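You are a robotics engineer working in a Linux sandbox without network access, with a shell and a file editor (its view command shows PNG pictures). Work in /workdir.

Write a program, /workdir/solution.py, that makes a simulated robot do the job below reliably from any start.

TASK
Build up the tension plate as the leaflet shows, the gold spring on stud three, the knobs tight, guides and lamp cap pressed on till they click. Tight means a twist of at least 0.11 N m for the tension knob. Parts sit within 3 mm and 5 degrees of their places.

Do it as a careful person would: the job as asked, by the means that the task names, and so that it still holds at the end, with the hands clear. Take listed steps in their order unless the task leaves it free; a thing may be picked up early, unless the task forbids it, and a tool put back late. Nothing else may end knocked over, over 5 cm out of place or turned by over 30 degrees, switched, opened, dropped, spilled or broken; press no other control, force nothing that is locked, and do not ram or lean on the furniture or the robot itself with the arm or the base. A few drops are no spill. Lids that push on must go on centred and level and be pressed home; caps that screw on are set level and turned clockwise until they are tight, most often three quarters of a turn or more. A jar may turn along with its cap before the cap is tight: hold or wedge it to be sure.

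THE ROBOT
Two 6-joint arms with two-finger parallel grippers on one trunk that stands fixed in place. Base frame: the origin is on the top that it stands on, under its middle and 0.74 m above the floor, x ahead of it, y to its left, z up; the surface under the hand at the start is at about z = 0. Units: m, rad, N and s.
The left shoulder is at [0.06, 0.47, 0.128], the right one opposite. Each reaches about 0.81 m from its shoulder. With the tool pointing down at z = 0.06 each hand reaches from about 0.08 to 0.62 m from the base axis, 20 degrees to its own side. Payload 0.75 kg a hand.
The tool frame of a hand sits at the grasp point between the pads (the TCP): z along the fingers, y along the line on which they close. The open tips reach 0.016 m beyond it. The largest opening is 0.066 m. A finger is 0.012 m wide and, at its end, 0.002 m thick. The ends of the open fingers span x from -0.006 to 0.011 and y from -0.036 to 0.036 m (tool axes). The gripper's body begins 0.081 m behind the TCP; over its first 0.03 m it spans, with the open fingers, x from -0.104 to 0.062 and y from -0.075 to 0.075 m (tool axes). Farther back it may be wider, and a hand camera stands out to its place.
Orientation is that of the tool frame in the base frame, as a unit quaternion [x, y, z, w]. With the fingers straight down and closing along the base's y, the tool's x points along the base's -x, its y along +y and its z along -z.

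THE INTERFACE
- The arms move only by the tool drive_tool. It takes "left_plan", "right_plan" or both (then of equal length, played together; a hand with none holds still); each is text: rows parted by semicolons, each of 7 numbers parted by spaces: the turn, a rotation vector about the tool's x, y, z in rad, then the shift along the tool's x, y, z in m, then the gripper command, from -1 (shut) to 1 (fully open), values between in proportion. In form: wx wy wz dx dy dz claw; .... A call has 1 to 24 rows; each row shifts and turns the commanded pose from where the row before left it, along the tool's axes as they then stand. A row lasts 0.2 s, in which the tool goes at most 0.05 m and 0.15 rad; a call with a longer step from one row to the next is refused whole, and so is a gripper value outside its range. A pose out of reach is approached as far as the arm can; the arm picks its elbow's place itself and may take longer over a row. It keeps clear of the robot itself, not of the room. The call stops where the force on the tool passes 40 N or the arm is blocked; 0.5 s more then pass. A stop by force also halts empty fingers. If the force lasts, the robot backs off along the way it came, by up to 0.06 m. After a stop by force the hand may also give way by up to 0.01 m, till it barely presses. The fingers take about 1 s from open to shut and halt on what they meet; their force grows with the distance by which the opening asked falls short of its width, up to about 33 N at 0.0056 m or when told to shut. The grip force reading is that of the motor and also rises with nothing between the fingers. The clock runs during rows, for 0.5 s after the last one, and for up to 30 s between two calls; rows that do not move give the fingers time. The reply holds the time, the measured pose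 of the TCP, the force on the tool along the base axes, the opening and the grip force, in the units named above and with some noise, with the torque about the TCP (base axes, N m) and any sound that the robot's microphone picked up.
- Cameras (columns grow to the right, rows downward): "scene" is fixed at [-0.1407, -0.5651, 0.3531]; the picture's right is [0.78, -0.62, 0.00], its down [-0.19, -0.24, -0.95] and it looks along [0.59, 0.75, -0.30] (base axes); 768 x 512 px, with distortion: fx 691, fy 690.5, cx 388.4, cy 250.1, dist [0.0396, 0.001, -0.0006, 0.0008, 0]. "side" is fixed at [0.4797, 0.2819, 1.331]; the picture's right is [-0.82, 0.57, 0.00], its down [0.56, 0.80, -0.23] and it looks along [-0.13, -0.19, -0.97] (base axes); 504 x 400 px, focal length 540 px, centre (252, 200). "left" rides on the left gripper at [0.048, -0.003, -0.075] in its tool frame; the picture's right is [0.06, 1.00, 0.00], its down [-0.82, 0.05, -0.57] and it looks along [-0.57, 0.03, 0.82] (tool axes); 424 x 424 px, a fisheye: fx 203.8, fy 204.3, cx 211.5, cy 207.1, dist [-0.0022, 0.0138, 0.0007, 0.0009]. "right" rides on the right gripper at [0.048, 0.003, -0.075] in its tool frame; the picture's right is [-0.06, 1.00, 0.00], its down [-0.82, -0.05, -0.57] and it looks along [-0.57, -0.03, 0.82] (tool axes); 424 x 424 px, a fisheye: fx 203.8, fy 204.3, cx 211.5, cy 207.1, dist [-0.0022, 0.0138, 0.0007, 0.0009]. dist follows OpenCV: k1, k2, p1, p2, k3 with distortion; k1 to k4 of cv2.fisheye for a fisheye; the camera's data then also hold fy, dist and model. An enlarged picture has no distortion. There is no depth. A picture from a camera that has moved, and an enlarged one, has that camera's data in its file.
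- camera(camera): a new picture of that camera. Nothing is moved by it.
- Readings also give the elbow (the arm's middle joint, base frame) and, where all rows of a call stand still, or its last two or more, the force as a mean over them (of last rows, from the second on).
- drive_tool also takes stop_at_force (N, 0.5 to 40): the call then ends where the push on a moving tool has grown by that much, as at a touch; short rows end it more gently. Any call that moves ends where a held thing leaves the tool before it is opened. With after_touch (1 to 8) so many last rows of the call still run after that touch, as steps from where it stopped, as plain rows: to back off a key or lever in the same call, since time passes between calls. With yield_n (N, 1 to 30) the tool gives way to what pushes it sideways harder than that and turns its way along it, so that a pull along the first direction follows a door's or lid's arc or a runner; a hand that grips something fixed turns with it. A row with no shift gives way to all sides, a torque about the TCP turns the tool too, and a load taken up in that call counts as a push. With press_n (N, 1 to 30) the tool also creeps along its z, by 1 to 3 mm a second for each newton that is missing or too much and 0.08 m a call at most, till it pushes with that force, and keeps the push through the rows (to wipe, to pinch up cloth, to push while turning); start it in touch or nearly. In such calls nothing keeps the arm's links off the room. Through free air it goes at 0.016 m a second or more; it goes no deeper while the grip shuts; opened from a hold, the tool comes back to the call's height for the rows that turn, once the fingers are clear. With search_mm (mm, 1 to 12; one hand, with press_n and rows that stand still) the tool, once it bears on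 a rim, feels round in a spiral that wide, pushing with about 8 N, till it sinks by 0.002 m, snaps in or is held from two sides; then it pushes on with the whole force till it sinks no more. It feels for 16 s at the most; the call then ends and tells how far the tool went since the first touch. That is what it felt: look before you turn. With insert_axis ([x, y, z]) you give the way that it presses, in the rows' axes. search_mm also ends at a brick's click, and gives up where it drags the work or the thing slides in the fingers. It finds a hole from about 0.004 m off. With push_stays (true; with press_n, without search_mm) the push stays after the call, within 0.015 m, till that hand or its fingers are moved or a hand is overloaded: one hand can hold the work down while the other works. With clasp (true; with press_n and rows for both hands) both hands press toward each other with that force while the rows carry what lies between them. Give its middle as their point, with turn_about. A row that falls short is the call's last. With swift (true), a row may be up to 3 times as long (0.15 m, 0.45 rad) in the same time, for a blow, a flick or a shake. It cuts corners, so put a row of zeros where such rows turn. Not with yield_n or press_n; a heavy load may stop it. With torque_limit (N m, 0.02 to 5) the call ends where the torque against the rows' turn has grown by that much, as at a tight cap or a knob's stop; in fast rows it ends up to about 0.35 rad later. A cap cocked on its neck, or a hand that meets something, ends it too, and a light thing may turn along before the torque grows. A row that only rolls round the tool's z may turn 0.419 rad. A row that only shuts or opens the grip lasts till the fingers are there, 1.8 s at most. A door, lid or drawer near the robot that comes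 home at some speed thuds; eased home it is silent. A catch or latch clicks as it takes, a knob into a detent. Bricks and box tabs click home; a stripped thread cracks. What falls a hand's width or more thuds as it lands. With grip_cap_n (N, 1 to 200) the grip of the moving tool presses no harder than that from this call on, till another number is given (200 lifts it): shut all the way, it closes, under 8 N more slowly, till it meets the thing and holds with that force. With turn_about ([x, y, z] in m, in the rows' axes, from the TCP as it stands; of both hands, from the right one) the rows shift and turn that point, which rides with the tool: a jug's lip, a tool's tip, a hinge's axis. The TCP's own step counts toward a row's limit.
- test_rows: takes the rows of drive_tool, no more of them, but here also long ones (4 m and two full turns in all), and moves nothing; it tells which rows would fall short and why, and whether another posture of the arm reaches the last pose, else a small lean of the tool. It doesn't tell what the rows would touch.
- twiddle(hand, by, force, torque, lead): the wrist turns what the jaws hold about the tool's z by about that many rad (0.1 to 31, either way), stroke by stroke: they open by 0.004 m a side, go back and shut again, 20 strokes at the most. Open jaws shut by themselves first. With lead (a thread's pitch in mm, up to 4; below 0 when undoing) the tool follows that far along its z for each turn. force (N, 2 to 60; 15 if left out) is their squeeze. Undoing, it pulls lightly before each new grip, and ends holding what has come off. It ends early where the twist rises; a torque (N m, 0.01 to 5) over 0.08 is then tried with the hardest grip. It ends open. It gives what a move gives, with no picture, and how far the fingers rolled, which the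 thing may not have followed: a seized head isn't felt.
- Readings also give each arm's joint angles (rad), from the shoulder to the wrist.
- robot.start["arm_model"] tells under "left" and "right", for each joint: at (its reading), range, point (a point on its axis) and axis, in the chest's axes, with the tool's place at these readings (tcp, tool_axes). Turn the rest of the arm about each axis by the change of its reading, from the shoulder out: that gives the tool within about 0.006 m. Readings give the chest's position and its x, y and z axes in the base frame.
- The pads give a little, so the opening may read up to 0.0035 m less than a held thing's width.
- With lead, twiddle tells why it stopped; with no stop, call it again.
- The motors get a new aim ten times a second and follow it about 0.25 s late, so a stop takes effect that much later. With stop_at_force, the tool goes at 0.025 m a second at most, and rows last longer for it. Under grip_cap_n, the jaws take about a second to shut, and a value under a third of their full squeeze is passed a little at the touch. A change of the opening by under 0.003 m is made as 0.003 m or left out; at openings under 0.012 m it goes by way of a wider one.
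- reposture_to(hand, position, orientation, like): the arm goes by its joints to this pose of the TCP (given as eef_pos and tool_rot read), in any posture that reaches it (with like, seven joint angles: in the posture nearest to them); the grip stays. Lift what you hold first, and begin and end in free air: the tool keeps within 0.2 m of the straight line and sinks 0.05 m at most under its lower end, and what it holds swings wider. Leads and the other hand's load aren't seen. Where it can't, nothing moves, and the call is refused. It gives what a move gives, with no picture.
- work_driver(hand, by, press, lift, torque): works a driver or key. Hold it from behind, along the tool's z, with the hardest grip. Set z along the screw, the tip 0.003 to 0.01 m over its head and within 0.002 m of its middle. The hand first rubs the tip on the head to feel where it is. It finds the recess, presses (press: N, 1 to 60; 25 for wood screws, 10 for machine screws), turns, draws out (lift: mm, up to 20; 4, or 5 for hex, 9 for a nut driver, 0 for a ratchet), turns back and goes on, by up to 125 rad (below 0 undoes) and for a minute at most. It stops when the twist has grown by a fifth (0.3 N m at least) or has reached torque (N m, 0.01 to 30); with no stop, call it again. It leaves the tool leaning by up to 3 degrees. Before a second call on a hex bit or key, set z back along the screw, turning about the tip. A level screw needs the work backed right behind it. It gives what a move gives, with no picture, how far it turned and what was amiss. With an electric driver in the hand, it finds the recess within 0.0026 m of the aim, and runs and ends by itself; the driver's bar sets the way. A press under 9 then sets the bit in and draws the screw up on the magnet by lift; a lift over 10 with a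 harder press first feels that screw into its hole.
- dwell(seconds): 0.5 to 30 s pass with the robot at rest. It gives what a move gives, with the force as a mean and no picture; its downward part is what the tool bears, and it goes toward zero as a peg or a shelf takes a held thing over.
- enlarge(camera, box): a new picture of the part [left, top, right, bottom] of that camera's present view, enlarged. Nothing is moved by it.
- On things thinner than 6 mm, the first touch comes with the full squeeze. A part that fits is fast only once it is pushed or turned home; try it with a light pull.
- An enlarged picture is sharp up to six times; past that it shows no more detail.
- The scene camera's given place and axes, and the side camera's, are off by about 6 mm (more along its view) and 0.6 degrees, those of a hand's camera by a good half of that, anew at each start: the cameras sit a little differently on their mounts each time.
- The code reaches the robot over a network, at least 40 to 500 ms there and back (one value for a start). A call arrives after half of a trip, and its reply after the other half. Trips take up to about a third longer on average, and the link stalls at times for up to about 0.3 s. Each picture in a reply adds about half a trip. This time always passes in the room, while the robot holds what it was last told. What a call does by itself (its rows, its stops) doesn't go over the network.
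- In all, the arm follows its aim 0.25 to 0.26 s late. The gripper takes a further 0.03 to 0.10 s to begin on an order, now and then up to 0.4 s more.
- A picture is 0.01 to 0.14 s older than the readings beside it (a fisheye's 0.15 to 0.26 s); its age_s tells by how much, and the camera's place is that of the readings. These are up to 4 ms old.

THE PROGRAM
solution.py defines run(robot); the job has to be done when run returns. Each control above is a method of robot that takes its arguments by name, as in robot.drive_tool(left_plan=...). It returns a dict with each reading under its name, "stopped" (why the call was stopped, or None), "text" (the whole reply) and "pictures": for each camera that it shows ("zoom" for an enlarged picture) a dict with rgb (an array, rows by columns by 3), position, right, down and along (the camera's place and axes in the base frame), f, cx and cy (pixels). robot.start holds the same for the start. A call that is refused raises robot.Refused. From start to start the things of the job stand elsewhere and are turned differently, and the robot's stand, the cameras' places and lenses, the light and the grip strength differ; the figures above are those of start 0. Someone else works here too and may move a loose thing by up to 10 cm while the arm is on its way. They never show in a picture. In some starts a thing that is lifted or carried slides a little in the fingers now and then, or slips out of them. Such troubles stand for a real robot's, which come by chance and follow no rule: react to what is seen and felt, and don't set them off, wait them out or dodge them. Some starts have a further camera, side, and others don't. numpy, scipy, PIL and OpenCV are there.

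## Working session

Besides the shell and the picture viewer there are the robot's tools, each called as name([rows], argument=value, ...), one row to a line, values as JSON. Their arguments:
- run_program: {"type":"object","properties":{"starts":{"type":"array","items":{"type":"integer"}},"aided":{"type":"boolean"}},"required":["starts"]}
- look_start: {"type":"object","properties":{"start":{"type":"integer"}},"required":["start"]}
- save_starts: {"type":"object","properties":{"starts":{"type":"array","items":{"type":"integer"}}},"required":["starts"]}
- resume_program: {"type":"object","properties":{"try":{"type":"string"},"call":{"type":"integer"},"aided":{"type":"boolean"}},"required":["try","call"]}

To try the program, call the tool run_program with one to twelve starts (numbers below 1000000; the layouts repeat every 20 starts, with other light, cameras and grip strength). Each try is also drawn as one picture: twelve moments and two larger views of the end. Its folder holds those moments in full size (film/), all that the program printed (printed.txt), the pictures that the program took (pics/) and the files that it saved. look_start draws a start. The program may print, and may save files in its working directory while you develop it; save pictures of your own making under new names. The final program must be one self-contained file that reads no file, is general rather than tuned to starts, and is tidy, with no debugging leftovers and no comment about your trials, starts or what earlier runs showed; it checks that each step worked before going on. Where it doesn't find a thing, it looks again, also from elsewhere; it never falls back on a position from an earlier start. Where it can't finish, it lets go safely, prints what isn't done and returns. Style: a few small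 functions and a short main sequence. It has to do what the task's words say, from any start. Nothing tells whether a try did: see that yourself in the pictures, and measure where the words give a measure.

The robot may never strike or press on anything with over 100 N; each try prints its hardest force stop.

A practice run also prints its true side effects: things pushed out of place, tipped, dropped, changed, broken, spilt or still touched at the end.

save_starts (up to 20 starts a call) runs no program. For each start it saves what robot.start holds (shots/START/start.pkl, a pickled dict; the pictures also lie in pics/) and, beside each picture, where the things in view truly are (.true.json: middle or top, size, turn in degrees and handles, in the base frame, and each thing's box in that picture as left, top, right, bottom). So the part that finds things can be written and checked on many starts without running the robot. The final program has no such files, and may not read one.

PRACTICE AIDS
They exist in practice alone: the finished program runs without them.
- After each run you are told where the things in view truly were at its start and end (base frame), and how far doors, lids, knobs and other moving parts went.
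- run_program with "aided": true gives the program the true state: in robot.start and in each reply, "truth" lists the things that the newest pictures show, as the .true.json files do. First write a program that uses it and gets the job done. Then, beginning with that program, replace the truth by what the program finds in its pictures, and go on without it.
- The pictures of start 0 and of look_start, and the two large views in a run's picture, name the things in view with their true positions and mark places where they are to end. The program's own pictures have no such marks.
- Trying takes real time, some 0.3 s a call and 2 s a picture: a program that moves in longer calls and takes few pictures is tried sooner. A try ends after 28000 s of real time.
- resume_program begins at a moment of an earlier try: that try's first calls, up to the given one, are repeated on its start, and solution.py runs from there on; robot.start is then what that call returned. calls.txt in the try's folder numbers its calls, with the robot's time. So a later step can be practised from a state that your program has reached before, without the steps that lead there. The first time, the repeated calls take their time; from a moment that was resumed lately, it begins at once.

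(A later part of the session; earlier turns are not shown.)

```bash
cd /workdir && cat dev/g_hand.py
```

```text
# ---------------------------------------------------------------- finding things

def note_parts(bench, views):
    """List the parts that these views show, each as it is seen from most nearly above."""
    bench.loose, spotted = [], [part for view in views for part in spot_parts(view, bench.plate, bench.fixtures())]
    for kind, place, slant in sorted(spotted, key=lambda part: part[2]):
        known = any((k.colour == kind.colour or slant > .6) and flat_distance(place, p) < .012 + .02 * slant for k, p in bench.loose)
        if not known and slant < .75 and 0 < place[0] < .6 and abs(place[1]) < .6:
            bench.loose.append((kind, place))
    dbg_save('survey', (views, bench.plate, bench.fixtures(), bench.trays))
    dbg('parts', len(bench.loose), ' '.join(f'{k.name.split()[k is not GOLD]}:{p[0] * 1e3:.0f},{p[1] * 1e3:.0f}' for k, p in bench.loose))


def note_trays(bench):
    """Where the two trays and their pegs are, told from the rows of parts that stand on them."""
    bench.pegs = [place for kind, place in bench.loose if kind not in (GUIDE, CAP)]
    for kinds in (((DISC,), (SEAT,)), (SPRINGS, (KNOB,))):
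        rows = [[place for kind, place in bench.loose if kind in row] for row in kinds]
        if all(rows):
            middle, outer = (np.median(row, axis=0) for row in rows)
            bench.trays.append(frame(rot(UP * np.arctan2(*(outer - middle)[1::-1])), [*middle[:2], TRAY_TOP]))


def survey(bench):
    """List the loose parts anew, each time looking from other places."""
    aside = next(bench.asides)
    note_parts(bench, [view for arm in bench.arms for view in sweep(bench.use(arm), aside)])


def look_round(arm, T, place, count=2, after=lambda: None):
    """Close pictures of a place from several sides, by rolls of the wrist about the pose T."""
    arm.claw, views = 1., []
    arm.travel(T @ frame(rot(-1.3 * UP)))
    for k in range(count):
        if k:
            arm.must(arm.roll(2.6 / (count - 1)))
        views.append(arm.look(cube(place, .022)))
        after()
    return views


def measure(bench, kind, place):
    """The pose of a loose part of this kind at about this place, or None if there is none."""
    try:
        arm, T = bench.pivot(place, .095, 1.3, 10)
    except Trouble:
        return None
    views = look_round(arm, T, place, 3)
    pose, share = locate_part(views, kind, place)
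    fitted = pose[2, 2] > .99 and any(step.kind is kind and flat_distance(carry(bench.plate, step.site), pose[:3, 3]) < .007 for step in STEPS)
    dbg('measured', kind.name, 'spot', place * 1e3, 'middle', carry(pose, kind.middle) * 1e3, 'axis', pose[:3, 2], round(share, 2))
    dbg_save('measure', (views, kind, place, pose))
    return pose if share > .35 and not fitted and looks_like(views, kind, pose) else None


def find(bench, kind, near):
    """The pose of a loose part of this kind. If none is where it was seen, the bench is searched again,
    and then anything of its colour is looked at closely."""
    def order(part):
        snagged = any(flat_distance(part[1], snag) < .03 for snag in bench.snags)
        return flat_distance(part[1], near) + snagged + 2 * (part[0] is not kind)

    for search in range(3):
        if search:
            survey(bench)
        for part in sorted((part for part in bench.loose if part[0] is kind or search and part[0].colour == kind.colour), key=order):
            pose = measure(bench, kind, part[1])
            if pose is not None or part[0] is kind:
                bench.loose = [other for other in bench.loose if other is not part]
            if pose is not None:
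                bench.loose = [(k, p) for k, p in bench.loose if k.colour != kind.colour or flat_distance(p, carry(pose, kind.middle)) > .016]
                return pose
    raise Trouble(f'no {kind.name} was found')


def move_plate(bench, P):
    """Take P as the plate's pose. Its tilt is known better from before, unless it has clearly changed."""
    if angle(P[:3, 2], bench.plate[:3, 2]) < .004:
        P = frame(rot(UP * (heading(P) - heading(bench.plate))) @ bench.plate[:3, :3], P[:3, 3])
    bench.plate = P


def refit_plate(bench, arm):
    """Measure the plate anew from where the hand is, so that both are known in the same terms."""
    expected = rim_in_view(arm, bench.plate, [arm.pose])[0]
    if expected > .35:
        view = arm.look()
        T, _, sides = fit_plate(view, bench.plate, spread((.005, .005, .001), (.003, .003, .03)), (6, 4, 3, 2, 1.5, 1.5))
        dbg('   plate', gap(bench.plate, view.eye @ T) * 1e3, sides, round(expected, 2))
        if min(sides[::2].max(), sides[1::2].max()) < max(.17, .33 * expected):
            raise Trouble('the plate is no longer where it was')
        move_plate(bench, view.eye @ T)


def follow_plate(bench, arm):
    """Look at the whole plate from afar, in case it was moved. Tells how far it was."""
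    before, options = bench.plate, [arm.q]
    for attempt in range(6):
        options = viewpoints(arm, bench.plate) or options
        arm.travel(arm.fk(options[attempt * len(options) // 6]))
        view = arm.look()
        _, guess = search_plate(view, bench.plate[:3, 3], .14, heading(before) + np.arange(-1.5, 1.51, .04))
        for start in (bench.plate, guess):
            T, _, sides = fit_plate(view, start, spread((.02, .02, .002), (.01, .01, .07)))
            dbg('   whole plate', gap(before, view.eye @ T) * 1e3, sides)
            if sides.min() > .3 and sides.mean() > .6:
                move_plate(bench, view.eye @ T)
                return flat_distance(carry(before, RIM), carry(bench.plate, RIM)).max()
        move_plate(bench, guess)
    bench.plate = before
    raise Trouble('the plate can not be found again')


# ---------------------------------------------------------------- handling parts

def holds(arm, kind):
    return .002 < arm.reading('opening') < max(2 * kind.radius, kind.height) + .003


def check_load(arm, kind):
    """Measure how the part lies in the fingers, if the picture shows that clearly; it is trouble if it is gone."""
    view = arm.look(cube(carry(arm.pose @ arm.load, kind.middle), .018))
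    load, share = locate_load(view, kind, arm.load, arm.reading('opening'))
    dbg('   load', kind.name, load[:3, 3] * 1e3, 'change', gap(arm.load, load) * [1e3, 1e3, 1e3, 57, 57, 57], round(share, 2), arm.reading('opening'))
    dbg_save('load', (view, kind, view.tool @ arm.load, view.tool @ load))
    if not holds(arm, kind):
        raise Trouble(f'the {kind.name} is not held')
    if share > .25:
        arm.load = load


def approach(arm, kind, pose, T, way, opening):
    """Come along `way` to the tool pose T, corrected by a last look at the part.
    Gives the part's pose, or None if the fingers meet something on the way."""
    arm.claw = opening / .033 - 1
    arm.travel(frame(p=-.03 * way) @ T)
    view = arm.look(cube(carry(pose, kind.middle), .02))
    by, share = track_part(view, kind, pose)
    dbg('  grasp', arm.side, 'lean', round(np.degrees(lean(T))), 'stretch', round(np.linalg.norm(arm.wrist(T)), 3), 'moved', by * 1e3, round(share, 2))
    dbg_save('grasp', (view, kind, pose, frame(p=by) @ pose))
    if share < .2:
        raise Trouble(f'the {kind.name} is no longer where it was')
    goal = carry(T, GRIP) + by
    for _ in range(2):
        met = arm.close_in(GRIP, goal, (18, 11, 6, 2, 0, 0), 12, way)
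        dbg('   at', (carry(arm.pose, GRIP) - goal) * 1e3, met and 'STOP')
        if not met or (goal - carry(arm.pose, GRIP)) @ way < .0028 - min(kind.hold, 0):
            return frame(p=by) @ pose
    return None


def shut_on(arm, kind, pose):
    """Shut the fingers on a part, which the pads centre and square up. Tells whether they hold it."""
    arm.set_jaws(0, 20 if kind is WASHER else 200)
    if not holds(arm, kind):
        return False
    load = inv(arm.pose) @ pose
    endwise = abs(load[1, 2]) > .7
    axis = unit(load[:3, 2] * ([0, 1, 0] if endwise else [1, kind.height < kind.radius, 1]))
    across = unit(np.cross(UP if endwise else [0, 1, 0], axis))
    R = np.c_[across, np.cross(axis, across), axis]
    arm.load = frame(R, carry(load, kind.middle) * [1, 0, 1] - R @ kind.middle)
    return True


def pick(bench, arm, kind, pose, row):
    """Take up a resting part with one of the grips in this row."""
    options, opening = [(poses, opening) for block, opening in grips(kind, pose) for poses in block][row]
    T = bench.easiest(bench.use(arm), options, bench.crowding(options, opening))
    seen = approach(arm, kind, pose, T, -UP, opening)
    if seen is None or not shut_on(arm, kind, seen):
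        bench.snags += list(carry(arm.pose, GRIP + np.outer([-1, 1], [0, opening / 2 + .002, 0])) + .002 * UP)
        raise Trouble(f'the fingers did not get round the {kind.name}')
    arm.withdraw(UP * .05)
    check_load(arm, kind)


def release(arm, way=UP):
    arm.load = None
    arm.set_jaws(arm.reading('opening') + .016)
    arm.withdraw(way * .05)


def set_down(bench, arm, kind, stage):
    """Lower the held part to about this pose until it rests on the wood, and let go."""
    T = bench.easiest(arm, stage @ SPINS @ inv(arm.load))
    arm.travel(raised(T, .03))
    for _ in range(5):
        height = arm.pose[2, 3]
        left = height - T[2, 3] + .012
        stopped = arm.shift(-UP * left, rows=int(left / .003) + 1, stop_at_force=5)
        dbg('   touch', (arm.pose @ arm.load)[:3, 3] * 1e3, arm.reading('ft_force'), stopped and 'STOP')
        if not stopped or height - arm.pose[2, 3] < .002:
            break
    bench.loose.append((kind, carry(arm.pose @ arm.load, kind.middle)))
    release(arm)


def put_away(bench, arm, kind):
    """Set the held part down on the nearest thing to hand that is bare wood."""
    options = stages(kind, free_spots(bench, arm), [UP, -UP] + LYING[::4])
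    if not options:
        raise Trouble(f'there is no room to put the {kind.name} down')
    set_down(bench, arm, kind, min(options, key=lambda stage: bench.cost(arm, stage @ SPINS @ inv(arm.load)).min()))


def hand_over(giver, taker, kind, pitch):
    """Pass the part to the other hand, which takes it by its upper end."""
    G, hold = meeting(giver, taker, kind, pitch)
    giver.move(raised(giver.pose, .2 - giver.pose[2, 3]), G)
    check_load(giver, kind)
    pose = giver.pose @ giver.load
    T = pose @ hold @ frame(p=-.09 * UP)
    T = T @ frame(rot(-UP * (taker.rough_postures(T[None]) * taker.mirror)[0, 5]))
    views = look_round(taker, T, carry(pose, kind.middle))
    seen, share = match_part(*outlined(views, kind, carry(pose, kind.middle)), [pose], np.full(3, .006), tilt=(.03, .03))
    dbg('   offered', gap(pose, seen) * [1e3, 1e3, 1e3, 57, 57, 57], round(share, 2))
    dbg_save('offer', (views, kind, pose, seen))
    if share > .22:
        seen = approach(taker, kind, seen, seen @ hold, (seen @ hold)[:3, 2], kind.opening)
    if share <= .22 or seen is None or not shut_on(taker, kind, seen):
        raise Trouble(f'the {kind.name} could not be passed to the other hand')
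    release(giver, -giver.pose[:3, 2])
    giver.park()
    check_load(taker, kind)
```

```bash
cd /workdir && cat dev/e_parts.py
```

```text
# ---------------------------------------------------------------- the parts

class Kind:
    """A round part. Its outline and the circles on its top and bottom are given as (radius, height) in mm from the
    end that goes down; hold is the height at which the fingertips take it, tone its colour as `tones` gives it."""

    def __init__(self, name, colour, tone, outline, top, bottom, hold):
        self.name, self.colour, self.tone, self.hold = name, colour, np.array(tone), hold / 1000
        self.rings = [(r / 1000, h / 1000, side) for side, rings in ((1, top), (-1, bottom)) for r, h in rings]
        self.outline = np.array([(0, outline[0][1]), *outline, (0, outline[-1][1])]) / 1000
        self.radius, self.height = self.outline.max(0)
        self.middle, self.opening, self.wide = UP * self.height / 2, 2 * self.radius + .014, self.radius > .009

    def edges(self, eye, width=1.):
        """Points and tangents of the edges that are seen from `eye`, all in the part's own frame.
        Of a part between the fingers only this width along y is seen."""
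        points, tangents = self.silhouette(eye)
        a = np.linspace(0, 2 * np.pi, 60, endpoint=False)
        for r, h, side in self.rings:
            if angle(eye - UP * h, UP * side) < 1:
                points = np.vstack([points, np.c_[r * np.cos(a), r * np.sin(a), h + 0 * a]])
                tangents = np.vstack([tangents, np.c_[-np.sin(a), np.cos(a), 0 * a]])
        seen = np.abs(points[:, 1]) < width / 2
        return points[seen], tangents[seen]

    def silhouette(self, eye):
        (r, h), rho, phi = self.outline.T, np.hypot(*eye[:2]), np.arctan2(eye[1], eye[0])
        nr, nh = unit(np.c_[np.diff(h), -np.diff(r)]).T
        rows = []
        for k in range(1, len(r) - 1):
            a = np.linspace(0, 2 * np.pi, int(r[k] * 7000), endpoint=False)
            facing = [nr[j] * (rho * np.cos(a) - r[k]) + nh[j] * (eye[2] - h[k]) for j in (k - 1, k)]
            rows += [(r[k], h[k], b, nr[k - 1] + nr[k], nh[k - 1] + nh[k], -np.sin(phi + b), np.cos(phi + b), 0)
                     for b in a[facing[0] * facing[1] < 0]]
            graze = (r[k] - nh[k] * (eye[2] - h[k]) / nr[k]) / rho if abs(nr[k]) > .01 else 2
            if abs(graze) < 1:
                n = int(np.hypot(r[k + 1] - r[k], h[k + 1] - h[k]) * 1000 * min(1, 1.5 * rho / np.linalg.norm(eye)))
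                rows += [(r[k] + (r[k + 1] - r[k]) * t, h[k] + (h[k + 1] - h[k]) * t, b, nr[k], nh[k],
                          -nh[k] * np.cos(phi + b), -nh[k] * np.sin(phi + b), nr[k])
                         for b in (np.arccos(graze), -np.arccos(graze)) for t in (np.arange(n) + .5) / max(n, 1)]
        rows = np.array(rows)
        c, s = np.cos(phi + rows[:, 2]), np.sin(phi + rows[:, 2])
        points, tangents = np.c_[rows[:, 0] * c, rows[:, 0] * s, rows[:, 1]], rows[:, 5:]
        rays = unit(points - eye)
        out = unit(np.cross(rays, tangents))
        side = np.sign((out * np.c_[rows[:, 3] * c, rows[:, 3] * s, rows[:, 4]]).sum(1))[:, None]
        beside = (points + .0002 * out * side)[:, None] + rays[:, None] * np.arange(-.03, .03, .0005)[:, None]
        free = ~(np.hypot(beside[..., 0], beside[..., 1]) < np.interp(beside[..., 2], h[1:-1], r[1:-1], 0, 0)).any(1)
        return points[free], (tangents * side)[free]


WASHER = Kind('felt washer', 'red', (.94, -.09, -.85), [(13, 0), (13, 4)], [(13, 4)], [(13, 0)], -1.5)
DISC = Kind('tension disc', 'blue', (-.33, -.62, -.85), [(16, 0), (16, .6), (13, 4), (16, 7.4), (16, 8)], [(16, 8)], [(16, 0)], -1)
SEAT = Kind('spring seat', 'neutral', (0, -.08, -.5), [(13, 0), (13, 8)], [(13, 8), (3.3, 2.1)], [(13, 0), (3.6, 0)], 0)
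SPRING = Kind('silver spring', 'neutral', (.08, .08, -.85), [(5.95, .7), (5.95, 17.3)], [(5.95, 17.3)], [(5.95, .7)], 9.5)
GOLD = Kind('gold spring', 'gold', (.37, 1.2, -1.4), [(5.95, .7), (5.95, 17.3)], [(5.95, 17.3)], [(5.95, .7)], 9.5)
KNOB = Kind('tension knob', 'neutral', (0, -.07, -1.4), [(12, 0), (12, 15.5), (10.1, 18.5)], [(10.1, 18.5)], [(12, 0), (3.6, 0)], 5)
GUIDE = Kind('thread guide', 'neutral', (0, -.05, .05), [(2, 0), (2.7, 1), (2.7, 10), (6.5, 10.01), (6.5, 14), (4.9, 16),
                                                        (6.5, 18), (6.5, 26.1), (5.7, 26.9)], [], [], 14)
CAP = Kind('lamp cap', 'green', (-.96, .7, -.95), [(9.5, 0), (9.5, 9), (8.75, 13.8), (6.1, 17.1), (3.1, 19.2)],
           [(8.75, 13.8)], [(9.5, 0), (6.5, 0)], 4)
COILS = Kind('envelope of a spring', None, None, [(5, .1), (5.9, 1.2), (5.9, 16.8), (5, 17.9)], [], [], 0)
SPRINGS = (SPRING, GOLD)
EITHER_WAY_UP = (WASHER, DISC, *SPRINGS)
LYING = [np.array([np.cos(yaw), np.sin(yaw), 0]) for yaw in YAWS]
TILTED = [np.array([np.sin(tilt) * np.cos(yaw), np.sin(tilt) * np.sin(yaw), np.cos(tilt)]) for tilt in np.radians(np.arange(10, 180, 16))
          for yaw in np.linspace(0, 2 * np.pi, round(22 * np.sin(tilt)), endpoint=False)]


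def tones(view, rgb):
    """Log colour ratios red/green and green/blue and the log brightness, all relative to the plate's."""
    L = np.log(np.maximum(rgb, 0) / view.arm.white + .02)
    return L[..., 0] - L[..., 1], L[..., 1] - L[..., 2], L.mean(-1)


def colour_masks(a, b):
    masks = {'red': (a > .4) & (a - b > .45) & (b < .25), 'blue': b < -.35, 'green': (a < -.35) & (b > .15),
             'gold': (b > .7) & (a < .55) & (a > 0)}
    wood = cv2.medianBlur(np.clip((a + b) * 400, 70, 200).astype(np.uint8), 61) / 400
    tinted = cv2.dilate((masks['blue'] | masks['green'] | (a + b < -.4)).astype(np.uint8), np.ones((9, 9)))
    masks['neutral'] = (a + b < .42 * wood) & (tinted == 0)
    return masks


def name_blob(colour, width, length, shade):
    """The kind of part that a blob of this colour, size (mm) and brightness against its ground is likely to be."""
    if colour == 'neutral':
        if shade < -.27 and width > 16:
            return KNOB
        if width > 21:
            return SEAT
        return GUIDE if shade > .12 and length > 22 else SPRING
    kind = {'red': WASHER, 'blue': DISC, 'green': CAP, 'gold': GOLD}[colour]
    return kind if length > 1400 * kind.radius else None


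def blobs(mask, thinnest):
    """Middle, size and area of each patch as large as a part in a mask of 1 mm pixels. Two that touch are parted."""
    mask = cv2.morphologyEx(mask.astype(np.uint8), cv2.MORPH_CLOSE, np.ones((3, 3)))
    for contour in cv2.findContours(mask, cv2.RETR_EXTERNAL, cv2.CHAIN_APPROX_NONE)[0]:
        points = contour[:, 0]
        along = (points - points.mean(0)) @ np.linalg.svd(points - points.mean(0), full_matrices=False)[2][0]
        for half in (points[along < 0], points[along >= 0]) if 44 < np.ptp(along) < 72 else [points]:
            middle, size, _ = cv2.minAreaRect(half)
            if min(size) >= thinnest and max(size) <= 44:
                yield middle, sorted(size), cv2.fillConvexPoly(np.zeros_like(mask), cv2.convexHull(half), 1)


def spot_parts(view, plate, fixtures):
    """Small things that stand out from the wood or the plate, as (kind, place, slant of the view on it)."""
    def cover(T, points):
        rays = carry(T, points) - eye
        pixels = (rays[:, :2] / rays[:, 2:] * (level - eye[2]) - grid[0]) * 1000
        return cv2.fillConvexPoly(np.zeros(valid.shape, np.uint8), cv2.convexHull(pixels.round().astype(np.int32)), 1) > 0

    eye, grid, level = view.eye[:3, 3], np.arange(-.26, .26, .001), .02
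    rgb, valid = view.plan(frame(p=[*eye[:2], level]), grid, grid)
    a, b, light = tones(view, rgb)
    fingers = finger_points(.066, (-.002, .02, .055))
    for side in (-1, 1):
        valid &= ~cover(view.tool, np.vstack([cube(point, .002) for point in fingers if point[1] * side > 0]))
    face, slab = cover(plate, cube(0, np.r_[PLATE_HALF - .003, 0])), cover(plate, cube(-.012 * UP, np.r_[PLATE_HALF + .002, .012]))
    built = np.any([cover(plate, np.vstack([site + UP * h + (radius + .003) * np.array(LYING) for h in (0, top)]))
                    for site, radius, top in fixtures], axis=0)
    masks, found = colour_masks(a, b), []
    masks['neutral'] &= ~slab | odd_on_plate(a + b, light, face & valid & ~built)
    for colour, mask in masks.items():
        for middle, size, blob in blobs(mask & valid & ~built, 2 if colour in ('red', 'blue') else 7):
            ring = cv2.dilate(blob, np.ones((17, 17))) > cv2.dilate(blob, np.ones((7, 7)))
            on_plate, wood = face[blob > 0].mean() > .5, ring & ~slab
            ground = np.median((a + b)[wood]) if wood.any() else 0
            on_wood = .12 < ground < .7 and abs(np.median((a + b)[blob > 0]) - ground) > .17
            if valid[ring].mean() < .8 or not (on_plate or on_wood):
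                continue
            kind = name_blob(colour, *size, np.median(light[blob > 0]) - np.median(light[ring]) + .45 * on_plate)
            ray = np.r_[grid[0] + np.array(middle) / 1000, level - eye[2]]
            height = PLATE_TOP + .006 if on_plate else .013 if kind in (GUIDE, CAP) else .028
            if kind:
                found.append((kind, eye + ray * (height - eye[2]) / ray[2], angle(ray, -UP)))
    return found


def odd_on_plate(warmth, light, face):
    """Where the plate's face is cooler or darker than itself, its thin printed marks aside."""
    if face.sum() < 1000:
        return np.zeros_like(face)
    odd = (cv2.blur(warmth, (3, 3)) < np.median(warmth[face]) - .04) | (light < np.median(light[face]) - .6)
    return cv2.morphologyEx((odd & face).astype(np.uint8), cv2.MORPH_OPEN, np.ones((5, 5))) > 0


def colour_step(inner, outer):
    """How clearly two colours differ; a mere shadow counts little."""
    d = np.log((np.maximum(outer, 0) + 12) / (np.maximum(inner, 0) + 12))
    light = d.mean(-1, keepdims=True)
    return np.sqrt(np.square(d - light).sum(-1) / .02 ** 2 + (light[..., 0] / .1) ** 2)


def centred_step(inner, outer):
    """The colour steps along lines across an edge, weighted so that a blurred edge peaks at its middle."""
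    level = (inner + outer).mean(-1) + 24
    return colour_step(inner, outer) * level / level.mean(-1, keepdims=True)


def pixels_per_mm(view, T):
    return view.lens['f'] / np.linalg.norm(T[:3, 3]) / 1000


def sight_axes(view, point):
    """Two base-frame directions across the camera's line of sight on a point, and the one along it."""
    sight = unit(point - view.eye[:3, 3])
    across = unit(np.cross(view.eye[:3, 1], sight))
    return np.c_[across, np.cross(sight, across), sight]


def outline_scores(view, kind, poses, shifts, width):
    """How well edges support the part's outline in each of these poses, moved by each of these base-frame shifts.
    Shifts that look the same to within a millimetre are rated together."""
    middle = carry(poses[0], kind.middle)
    axes = sight_axes(view, middle)
    seen = shifts @ axes
    seen = seen[:, :2] / (1 + seen[:, 2:] / np.linalg.norm(middle - view.eye[:3, 3]))
    cells, index = np.unique(np.round(seen, 3) @ [1, 1j], return_inverse=True)
    moves, scores = np.c_[cells.real, cells.imag] @ axes[:, :2].T @ view.eye[:3, :3], []
    for T in inv(view.eye) @ poses:
        points, tangents = (e[::2] for e in kind.edges(inv(T)[:3, 3], width))
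        step = edge_normals(view, T, points, tangents)[1] * max(1, .7 * pixels_per_mm(view, T))
        uv = project(view.lens, carry(T, points) + moves[:, None])
        rating = colour_step(view.sample(uv - step), view.sample(uv + step))
        scores.append((rating / (rating + 6)).mean(1)[index])
    return np.array(scores)


def fit_part(views, kind, pose, doubt, width):
    """Refine a part's base-frame pose on each view in turn; also gives the share of its edges that was found."""
    shares = []
    for view in views:
        T = inv(view.eye) @ pose
        scale = pixels_per_mm(view, T)
        T, doubt, on = fit_edges(view, T, lambda T: kind.edges(inv(T)[:3, 3], width), centred_step, doubt,
                                 [max(1.5, mm * scale, 1.8 * scale * (kind is COILS)) for mm in (1.2, .8, .5, .4)], .08 * scale)
        pose, doubt = view.eye @ T, doubt + spread(.0005, .002)
        shares.append(on.mean())
    return pose, np.mean(shares)


def match_part(views, kind, poses, span, axes=np.eye(3), tilt=(.02, .02), width=1.):
    """The best fit within `span` (along these axes) of any of the poses, and the share of its edges found.
    The part may be turned by about `tilt` round its x and y."""
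    grid = np.stack(np.meshgrid(*[np.arange(-round(s * 1000), round(s * 1000) + 1) / 1000 for s in span]), -1).reshape(-1, 3)
    scores = np.mean([outline_scores(view, kind, poses, grid @ axes.T, width) for view in views], axis=0)
    scores -= .02 * np.square(grid / span).sum(1)
    fits = []
    for k in np.resize(np.argsort(-scores.max(1)), 4):
        doubt, best = spread(0, (*tilt, 1e-4)), grid[scores[k].argmax()]
        shift = poses[k][:3, :3].T @ axes * np.minimum(np.divide(span, 2), .001)
        doubt[:3, :3] = shift @ shift.T
        fits.append(fit_part(views, kind, frame(p=axes @ best) @ poses[k], doubt, width))
        scores[k, np.linalg.norm(grid - best, axis=1) < .0019] -= 1
    return max(fits, key=lambda fit: fit[1] - .1 * (fit is not fits[0] and len(poses) == 1))


def outlined(views, kind, place):
    """The views and the shape to look for. A spring is too busy to match as it is, so its coils are filled in."""
    if kind not in SPRINGS:
        return views, kind
    views = [copy(view) for view in views]
    for view in views:
        scale = pixels_per_mm(view, inv(view.eye) @ frame(p=place))
        disc, L = cv2.getStructuringElement(cv2.MORPH_ELLIPSE, (int(4 * scale) | 1,) * 2), np.log(np.maximum(view.rgb, 0) + 12)
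        busy = (cv2.morphologyEx(L, cv2.MORPH_CLOSE, disc) - cv2.morphologyEx(L, cv2.MORPH_OPEN, disc)).mean(-1)
        busy = cv2.morphologyEx(np.clip(busy, .1, .3), cv2.MORPH_CLOSE, disc)
        view.rgb = np.dstack([cv2.GaussianBlur(30 + 500 * busy, (0, 0), .3 * scale)] * 3)
    return views, COILS


def locate_part(views, kind, place):
    """The pose of a part that rests in any way near this place, and the share of its edges that was found."""
    def match(axes, tilt, span):
        return match_part(views, shape, [resting(kind, place, axis) for axis in axes], span, tilt=tilt)

    (views, shape), either = outlined(views, kind, place), kind in EITHER_WAY_UP
    level = [([UP] + [-UP] * (not either), (.02, .02)), (LYING[:12] if either else LYING, (.15, .02))]
    fits = [match(*attitudes, (.013, .013, .02)) for attitudes in level]
    place = carry(max(fits, key=lambda fit: fit[1])[0], kind.middle)
    fits += [match(*attitudes, (.004, .004, .006)) for attitudes in level]
    if max(share for _, share in fits) < .7:
        pose, share = match([axis for axis in TILTED if axis[2] > 0 or not either], (.15, .15), (.007, .007, .009))
        fits.append((pose, share - (.2 if shape is COILS else .08)))
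    dbg('    fits', np.array([f[1] for f in fits]))
    pose, share = max(fits, key=lambda fit: fit[1])
    axis = pose[:3, 2] * (-1 if either and pose[2, 2] < 0 else 1)
    axis = UP * np.sign(axis[2]) if abs(axis[2]) > .99 else unit(axis * [1, 1, 0]) if abs(axis[2]) < .1 else axis
    return resting(kind, carry(pose, kind.middle), axis), share


def track_part(view, kind, pose):
    """How far a part has moved across the line of sight from this pose, and the share of its edges that was found."""
    middle = carry(pose, kind.middle)
    seen, share = match_part(*outlined([view], kind, middle), [pose], (.006, .006, .0004), sight_axes(view, middle))
    return carry(seen, kind.middle) - middle, share


def locate_load(view, kind, load, opening):
    """The tool-frame pose of a held part, which may have slid from this one or swung between the pads,
    and the share of its edges that was found."""
    def match(swings, tilt):
        poses = [view.tool @ turned(load, [0, by, 0], GRIP - .004 * UP) for by in swings]
        pose, share = match_part([view], kind, poses, (.0004, .005, .0004), axes, (.01, tilt), opening if across and kind.wide else 1.)
        return inv(view.tool) @ pose, share

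    sight = unit(carry(view.tool @ load, kind.middle) - view.eye[:3, 3])
    axes = np.c_[view.tool[:3, 1], np.cross(sight, view.tool[:3, 1]), sight]
    across = abs(load[1, 2]) < .7
    fit = match([0], .02)
    swings, gain = (np.r_[-6:7], .15) if kind.wide else (np.r_[3:11], .22)
    swung = match(swings * .12, .06) if across and kind not in SPRINGS and fit[1] < .6 else fit
    return swung if swung[1] > fit[1] + gain else fit


def looks_like(views, kind, pose):
    """Whether the pictures show the part's colour, and a spring's coils, where it would be in this pose."""
    colours = []
    for view in views:
        T = inv(view.eye) @ pose
        inside = .7 * kind.edges(inv(T)[:3, 3])[0] + .3 * kind.middle
        colours.append(view.sample(project(view.lens, carry(T, inside))))
    miss = (np.median(tones(views[0], np.vstack(colours)), axis=1) - kind.tone) / ((.2, .2, .6) + np.abs(kind.tone) * (.3, .4, 0))
    dbg('    tone', miss)
    return np.abs(miss).max() < 1 and (kind not in SPRINGS or shows_coils(views, pose))


def shows_coils(views, pose):
    return np.mean([coil_texture(view, pose) for view in views]) > .028


def coil_texture(view, pose):
    """How much fine detail there is where a spring in this pose would show its coils."""
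    T = inv(view.eye) @ pose
    grey, scale = np.log(np.maximum(view.rgb, 0) + 10).mean(-1), pixels_per_mm(view, T)
    detail = np.abs(cv2.GaussianBlur(grey, (0, 0), .15 * scale) - cv2.GaussianBlur(grey, (0, 0), .45 * scale))
    a, h = np.meshgrid(np.arctan2(*inv(T)[1::-1, 3]) + np.linspace(-1, 1, 15), np.linspace(.002, .016, 30))
    return np.median(view.sample(project(view.lens, carry(T, np.dstack([.0058 * np.cos(a), .0058 * np.sin(a), h]))), detail))


def resting(kind, place, axis):
    """The pose of a part with its middle at `place` and its upper end along `axis`."""
    side = unit(np.cross(UP, axis)) if abs(axis[2]) < .99 else np.array([0., 1., 0.])
    R = np.c_[np.cross(side, axis), side, axis]
    return frame(R, place - R @ kind.middle)
```

```bash
cd /workdir && cat dev/f_plan.py dev/x_dbg.py dev/y_chaos.py
```

```text
# ---------------------------------------------------------------- planning

DEGREES = np.arange(-180, 180, 5)
PITCHES = np.array([frame(DOWN @ rot([0, pitch, 0])) for pitch in np.radians(DEGREES)])
SPINS = np.array([frame(rot(UP * yaw)) for yaw in YAWS])
ENDWISE = np.array([frame(rot([side * np.pi / 2, 0, 0])) for side in (-1, 1)])
POOR_VIEW = np.maximum(-DEGREES, 0) / 4  # the cost of fitting a part with the camera on the low side
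RELAY_COST = 7
TRAY_HALF, TRAY_TOP = np.array([.1, .086]), .018
HAND_POINTS = np.vstack([BODY, finger_points(.028, (.012, .026, .04, .055, .07))])
Route = namedtuple('Route', 'cost picker grip fitter pitch')


class Bench:
    """The arms and what is known of the things around them."""

    def __init__(self, robot):
        self.arms = [Arm(robot, 'left'), Arm(robot, 'right')]
        self.plate = None
        self.trays = []  # poses of the boards that the parts come on
        self.pegs = []   # places of the pegs on these boards
        self.loose = []  # (kind, place) of the parts still to be fitted
        self.snags = []  # places of the fingertips where something unseen stood in their way
        self.done = []   # the steps that are finished
        self.asides = cycle((0, .05, -.05))

    def use(self, arm):
        """Take the other arm out of this one's way."""
        self.arms[self.arms[0] is arm].park()
        return arm

    def clearance(self, poses):
        """How far the hand stays from everything but the thing between its fingers."""
        posts = [(*p[:2], .018, .086) for p in carry(self.plate, STUDS)]
        posts += [(*p[:2], .012, .05) for p in carry(self.plate, [*HOLES, LAMP])]
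        posts += [(*p[:2], kind.radius + .004, p[2] + .014) for kind, p in self.loose]
        room, tips, P = room_around(poses), carry(poses, GRIP[None])[:, 0], carry(poses, HAND_POINTS)
        for x, y, radius, top in posts:
            gaps = np.maximum(np.hypot(P[..., 0] - x, P[..., 1] - y) - radius, P[..., 2] - top).min(1)
            room = np.minimum(room, np.where(flat_distance(tips, [x, y, 0]) < .02, 1, gaps))
        return room

    def fixtures(self):
        """What the plate bears, as (site, radius, height)."""
        bare = [(site, .003, STUD_HEIGHT) for site in STUDS] + [(LAMP, .0065, .01)]
        return bare + [(step.site, step.kind.radius, step.foot + step.kind.height) for step in self.done]

    def posts(self):
        """All small things that may stand in the way of the fingertips, as rows of x, y, radius and top."""
        posts = [(*carry(self.plate, site)[:2], radius, PLATE_TOP + top) for site, radius, top in self.fixtures()]
        posts += [(*p[:2], kind.radius + .002, p[2] + max(kind.height / 2, .007)) for kind, p in self.loose]
        return np.array(posts + [(*p[:2], .006, .03) for p in self.pegs] + [(*p[:2], .004, p[2]) for p in self.snags])

    def crowding(self, poses, opening):
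        """The cost of having the open fingers near a post or near the side of the plate or a tray."""
        points, tips = finger_points(opening, np.arange(0, .03, .004)), carry(poses, GRIP[None])[:, 0]
        cost, P = np.zeros(len(poses)), carry(poses, points)
        for x, y, radius, top in self.posts():
            away = flat_distance(tips, [x, y, 0])
            if away.min() < .07:
                room = np.maximum(np.hypot(P[..., 0] - x, P[..., 1] - y) - radius, P[..., 2] - top).min(1)
                cost += (away > .005) * np.maximum(.004 - room, 0) ** 2 / .001 ** 2
        for slab, half in [(self.plate, PLATE_HALF)] + [(tray, TRAY_HALF) for tray in self.trays]:
            S = carry(inv(slab), P)
            beside = (np.abs(S[..., :2].mean(1)) > half).any(1) & (S[..., 2].min(1) < 0)
            room = np.maximum((np.abs(S[..., :2]) - half).max(-1), S[..., 2]).min(1)
            cost += beside * np.maximum(.005 - room, 0) ** 2 / .001 ** 2
        return cost

    def cost(self, arm, poses):
        """How awkward each of these tool poses is: 0 is easy, and it is infinite if it can't be taken."""
        flat = poses.reshape(-1, 4, 4)
        slope = np.abs(flat[:, 2, 1])
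        cost = np.where((slope < .3) & (lean(flat) < .72), (lean(flat) + slope) / .1, np.inf)
        some = cost < np.inf
        if some.any():
            room = self.clearance(flat[some])
            cost[some] += arm.strain(flat[some]) + np.where(room < 0, np.inf, np.maximum(.015 - room, 0) / .003)
        return cost.reshape(poses.shape[:-2])

    def easiest(self, arm, poses, extra=0):
        cost = self.cost(arm, poses) + extra
        if cost.min() == np.inf:
            raise Trouble(f'the {arm.side} arm finds no way to reach there')
        return poses.reshape(-1, 4, 4)[cost.argmin()]

    def pivot(self, place, height, roll, upright):
        """An arm and a pose at this height over a place in which it can roll its wrist so far both ways.
        The hand leans the less for it, the greater `upright` is."""
        leans = [np.zeros(3)] + [by * np.array([np.cos(a), np.sin(a), 0])
                                 for by in (.04, .08, .12, .16, .22, .3, .45, .6) for a in YAWS[::2]]
        poses = np.array([turned(hanging(place, yaw), by, place) for by in leans for yaw in YAWS]) @ frame(p=-height * UP)
        rolled = poses[:, None] @ np.array([frame(rot(UP * by)) for by in np.linspace(-roll, roll, 9)])
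        free = self.clearance(rolled.reshape(-1, 4, 4)).reshape(-1, 9).min(1) > .003
        cost = np.array([np.where(free & (np.abs(arm.rough_postures(poses)[:, 5]) < 2.85 - roll), arm.strain(poses), np.inf)
                         + lean(poses) * upright + flat_distance(place, arm.shoulder) for arm in self.arms])
        if cost.min() == np.inf:
            raise Trouble('no hand can turn above a part')
        k, best = np.unravel_index(cost.argmin(), cost.shape)
        return self.use(self.arms[k]), poses[best]


def lean(poses):
    return np.arccos(np.clip(-poses[..., 2, 2], -1, 1))


def is_upright(pose):
    return pose[2, 2] >= .7


def is_lying(pose):
    return abs(pose[2, 2]) < .7


def lowest_tip(poses, opening):
    """The height of the lowest corner of the fingertips."""
    return carry(poses, cube(GRIP, np.array([.005, opening / 2, 0])))[..., 2].min(-1)


def grips_at(height):
    """Tool poses in a part's frame with the fingertips on its axis, by their pitch to it and their turn about it."""
    return frame(p=UP * height) @ SPINS @ PITCHES[:, None] @ frame(p=-GRIP)


def grips(kind, pose):
    """Blocks of tool poses that take a resting part, each with its opening. The first block has a row for each pitch
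    and leaves the upper end of a part that is not upright free for the other hand. A lying part can also be taken
    farther up, or by its ends."""
    def block(poses, hold, opening, depth):
        poses = pose @ poses
        poses[..., 2, 3] += carry(pose, UP * hold)[2] - depth - lowest_tip(poses, opening)
        return poses, opening

    if not is_lying(pose):
        hold = kind.hold if pose[2, 2] > 0 else .0065
        return [block(grips_at(hold), hold, 2 * kind.radius + .01, 0)]
    by_its_foot = grips_at(.0015)
    by_its_foot[..., 2, 3] -= .0095 * np.cos(np.radians(DEGREES))[:, None]
    across = [(by_its_foot, .0015)] + [(grips_at(share * kind.height), share * kind.height) for share in (.5, .85)]
    by_its_ends = frame(p=kind.middle) @ SPINS @ ENDWISE[:, None] @ frame(p=-GRIP)
    return [block(*grip, 2 * kind.radius + .006, .004) for grip in across] + [block(by_its_ends, kind.height / 2, kind.height + .007, .004)]


def grip_costs(bench, kind, pose, lift=0.):
    """The cost of the easiest grip in each row, for both arms, if the part must also be held this much higher."""
    rows = []
    for poses, opening in grips(kind, pose):
        costs = np.max([[bench.cost(arm, raised(poses, height)) for height in {0, lift}] for arm in bench.arms], 1)
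        costs[:, lean(poses) > .62] = np.inf
        some = costs.min(0) < np.inf
        if some.any():
            costs[:, some] += bench.crowding(poses[some], opening)
        rows.append(costs.min(-1))
    return np.hstack(rows)


def route(bench, kind, take, put, one_grip):
    """The cheapest way with these grip costs: in one grip, or else from hand to hand, for which the two grips must
    differ in pitch so much that the fingers get past each other."""
    if one_grip:
        k, row = np.unravel_index((take + put).argmin(), take.shape)
        return Route((take + put).min(), bench.arms[k], row, bench.arms[k], row)
    spare = np.abs(DEGREES)[:, None] - (78 + 2.4 * np.abs(DEGREES) if kind.wide else 70)
    cost = take[:, :len(PITCHES), None] + np.where(spare < 0, np.inf, np.maximum(15 - spare, 0) / 5) + put[::-1, None]
    k, grip, pitch = np.unravel_index(cost.argmin(), cost.shape)
    return Route(cost.min(), bench.arms[k], grip, bench.arms[1 - k], pitch)


def stages(kind, spots, axes):
    """Poses in which a part rests on these spots with its upper end along these axes."""
    return [resting(kind, spot + UP * (kind.height / 2 if axis[2] else kind.radius), axis) for spot in spots for axis in axes]


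def relay(bench, kind, pose, take, put, spots):
    """The ways to a set-down on each of the spots, their costs counting the way on from there, with the pose at the spot."""
    options, axes = [], LYING[::4] if is_lying(pose) else [UP * np.sign(pose[2, 2])]
    for stage in stages(kind, spots, axes + [UP] if kind.wide and not is_upright(pose) else axes):
        between = grip_costs(bench, kind, stage)
        way = route(bench, kind, take, between, is_upright(pose) == is_upright(stage))
        onward = route(bench, kind, between, put, is_upright(stage))
        options.append((way._replace(cost=way.cost + RELAY_COST + onward.cost), stage))
    return options


def free_spots(bench, arm):
    """Some places in the middle of the bench where the wood is bare and flat."""
    grid, spots = np.arange(-.2, .2, .002), []
    plane = frame(p=[.28, 0, .01])
    bench.use(arm).travel(hanging([.28, .048 * arm.sign, .255], arm.sign * np.pi / 2))
    view = arm.look()
    rgb, valid = view.plan(plane, grid, grid)
    a, b, light = tones(view, cv2.GaussianBlur(rgb, (0, 0), .8))
    step = sum(cv2.morphologyEx(t, cv2.MORPH_GRADIENT, np.ones((4, 4))) for t in (a, b, .4 * light))
    X, Y = np.meshgrid(grid, grid)
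    places = carry(plane, np.dstack([X, Y, 0 * X - .004]))
    bare = valid & (step < .12) & (a + b > .12) & np.all([flat_distance(places, post[:3]) > post[2] for post in bench.posts()], 0)
    room = cv2.distanceTransform(bare.astype(np.uint8), cv2.DIST_L2, 5) * .002 * ((places[..., 0] > .14) & (places[..., 0] < .44))
    dbg_save('spots', (view, rgb, step, room.copy()))
    while room.max() > .026 and len(spots) < 12:
        spots.append(places.reshape(-1, 3)[room.argmax()].copy())
        room *= flat_distance(places, spots[-1]) > .04
    return spots


def meeting(giver, taker, kind, pitch):
    """Where the giver should hold the part for the taker, and the taker's grip in the part's frame."""
    holds = grips_at(kind.hold if kind.wide else max(kind.hold, .0125))[pitch]
    R = (giver.load @ holds)[:, :3, :3]
    misfit = np.abs(R[:, 1, 1]) if kind.wide else 1 - np.abs(R[:, 1, 1]) + np.maximum(R[:, 2, 0], 0)
    turns = np.array([frame(R) for R in Rotation.random(4000, random_state=0).as_matrix()])
    best = (np.inf, None, None)
    for hold, x, y in product(holds[misfit < misfit.min() + .02], (.24, .3, .36), (-.06, 0, .06)):
        gives = frame(p=[x, y, .22]) @ turns @ frame(p=-GRIP)
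        takes = gives @ giver.load @ hold
        cost = 2 * lean(takes) / .1 + lean(gives) / .1
        for arm, poses in ((giver, gives), (taker, takes), (taker, takes @ frame(p=-.1 * UP))):
            apart = (poses[:, 1, 2] * arm.sign < .05) & (room_around(poses) > .04)
            cost += np.where(apart, arm.strain(poses), np.inf)
        if cost.min() < best[0]:
            best = (cost.min(), gives[cost.argmin()], hold)
    if best[0] == np.inf:
        raise Trouble(f'the hands find no way to pass on the {kind.name}')
    return best[1:]




# ---- development only
import pickle, time, os
np.set_printoptions(precision=2, suppress=True, linewidth=200)
class Counting:
    def __init__(s, robot): s._r = robot; s.start = robot.start; s.Refused = robot.Refused; s.n = 0; s.log = []
    def __getattr__(s, name):
        if name.startswith('_'): raise AttributeError(name)
        f = getattr(s._r, name)
        def call(**kw):
            r = f(**kw); s.n += 1
            s.log.append((s.n, name, kw, {k: v for k, v in r.items() if k != 'pictures'}))
            return r
        return call
    def __getstate__(s): return {'n': s.n, 'start': s.start, 'log': []}
    def __setstate__(s, d): s.__dict__.update(d)
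def _vget(s):
    d = dict(s.__dict__); d.pop('rgb'); return d
def _vset(s, d):
    s.__dict__.update(d); s.rgb = cv2.GaussianBlur(s.lens['rgb'].astype(np.float32), (0, 0), .6)
View.__getstate__ = _vget; View.__setstate__ = _vset
class _P(pickle.Pickler):
    def persistent_id(s, o):
        if isinstance(o, type) and o.__name__ in ('View', 'Arm', 'Calibration', 'Counting', 'Bench', 'Step'): return o.__name__
        if type(o).__name__ == 'Kind': return [k for k, v in globals().items() if v is o and k.isupper()][0]
class _U(pickle.Unpickler):
    def persistent_load(s, n): return globals()[n]
def save(o, f):
    with open(f, 'wb') as h: _P(h).dump(o)
def load(f):
    with open(f, 'rb') as h: return _U(h).load()
def fix_white(D):
    for a in D['arms']:
        if hasattr(a,'white'): continue
        cs=[]
        for v in D['views']:
            if v.arm is not a: continue
            r,ok=v.plan(D['cal'].plate,np.arange(-.1,.1,.005),np.arange(-.05,.05,.005)); ok&=r.max(2)>90
            if ok.sum()>100: cs.append(np.median(r[ok],0))
        a.white=np.median(cs,0)
def box(p,w): return p+np.array([[x,y,z] for x in(-w,w) for y in(-w,w) for z in(-w/2,w/2)])*[1,1,1]
def say(a,tag): dbg(tag,a.reply['t'],'tips',carry(a.pose,GRIP)*1e3,'F',a.reading('ft_force'),'open',a.reading('opening'),'grip',a.reading('grasp_force'),extra(a))

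_R = [None]
def dbg(*a):
    r = _R[0]
    print(f'[{r.n} {next((l[3]["t"] for l in r.log[::-1] if "t" in l[3]), 0):.0f}]' if r is not None and r.log else '', *a, file=open('dbg.txt', 'a'))
def old_bench(robot, f):
    D = load(f); fix_white(D); b = Bench.__new__(Bench); b.arms = D['arms']; b.plate = D['cal'].plate; b.loose = []
    for a in b.arms: a.robot = robot; a.load = None; a.clicks = 0; a.mirror = np.array([-a.sign, 1, 1, -a.sign, 1, -a.sign])
    note_parts(b, D['views'])
    return b
def wake(robot, f):
    b = load(f)
    for a in b.arms: a.robot = robot
    b.asides = cycle((0, .05, -.05))
    return b
def keep(bench):

    b = _copy.copy(bench); b.__dict__.pop('debug', None); b.__dict__.pop('views', None); b.__dict__.pop('calibration', None); b.asides = None
    save(b, f'state{_R[0].n}.pkl')

def extra(a): return [l for l in a.reply['text'].split('\n') if not l.startswith(('left', 'right', 'chest', 't:', 'stops so', 'truth'))]

import copy as _copy
_S = []
def _freeze(o):
    if isinstance(o, View):
        v = View.__new__(View); v.__dict__.update(o.__dict__); v.arm = _copy.copy(o.arm); v.arm.robot = None; v.arm.reply = None
        v.arm.lens = {k: x for k, x in v.arm.lens.items() if k != 'rgb'}; v.rgb = None
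        return v
    return type(o)(map(_freeze, o)) if type(o) in (list, tuple) else o
def dbg_save(tag, o):
    if _R[0] is not None: _S.append((_R[0].n, tag, _freeze(o)))
def dump(robot):
    pickle.dump(robot.log, open('log.pkl', 'wb')); save(_S, 'seen.pkl')

_T0 = time.time()
def dbg_start(robot):
    import atexit
    _R[0] = Counting(robot); atexit.register(dump, _R[0])
    return _R[0]
def dbg_step(bench, steps):
    dbg('DONE; next', steps and steps[0].name, 'real', round(time.time() - _T0), 'cpu', round(time.process_time()))
    keep(bench)
    if len(steps) % 3 == 0: dump(_R[0])


# ---- development only: lets parts fall on purpose, to exercise the recovery
CH = dict(bench=None, left=None, rng=None, p=P_DROP)
_plain = Counting.__getattr__
def _chaotic(s, name):
    f = _plain(s, name)
    if name != 'drive_tool': return f
    def call(**kw):
        b = CH['bench']
        arm = b and next((a for a in b.arms if a.load is not None and f'{a.side}_plan' in kw), None)
        if arm is None or CH['left'] is None or len(kw) > 1 or sum(a.load is not None for a in b.arms) > 1: return f(**kw)
        key = f'{arm.side}_plan'; rows = [r.split() for r in kw[key].split(';')]
        moving = [r for r in rows if any(float(x) for x in r[:6])]
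        if len(moving) < CH['left'] or len(rows) < 5:
            CH['left'] = max(CH['left'] - len(moving), 1); return f(**kw)
        k, CH['left'] = CH['left'] - 1, None
        wide = f"{min((arm.reading('opening') + .012) / .033 - 1, 1):.3f}"
        rows = (rows + [['0'] * 7] * 4)[:min(k + 4, 24)]
        for r in rows[min(k, 21):]: r[6] = wide
        f(**{key: ';'.join(' '.join(r) for r in rows)})
        r = dict(f(**{key: ';'.join(['0 0 0 0 0 0 -1'] * 4)}))
        r['stopped'] = 'the held thing left the tool'
        dbg('CHAOS drop from', np.array(r[f'{arm.side}_eef_pos']) * 1e3)
        return r
    return call
Counting.__getattr__ = _chaotic

def run(robot):
    robot = dbg_start(robot)
    bench = CH['bench'] = Bench(robot)
    rng = np.random.default_rng(int(abs(robot.start['left_eef_pos'][0]) * 1e4) + SEED)
    steps = [s for s in STEPS if WHICH(s)]
    if persist('looking round', 3, lambda again: prepare(bench)):
        while steps:
            CH['left'] = int(rng.choice([rng.integers(6, 14), rng.integers(10, 32)])) if rng.random() < CH['p'] else None
            ok = persist(steps[0].name, 6, lambda again: carry_out(bench, steps[0], again))
            CH['left'] = None
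            print('done:' if ok else 'NOT DONE:', steps[0].name)
            if not ok: persist('clearing the hands', 3, lambda again: wind_up(bench, steps[0].kind))
            steps.pop(0); dbg_step(bench, steps); dump(robot)
    persist('clearing the hands', 3, lambda again: wind_up(bench, None))
```

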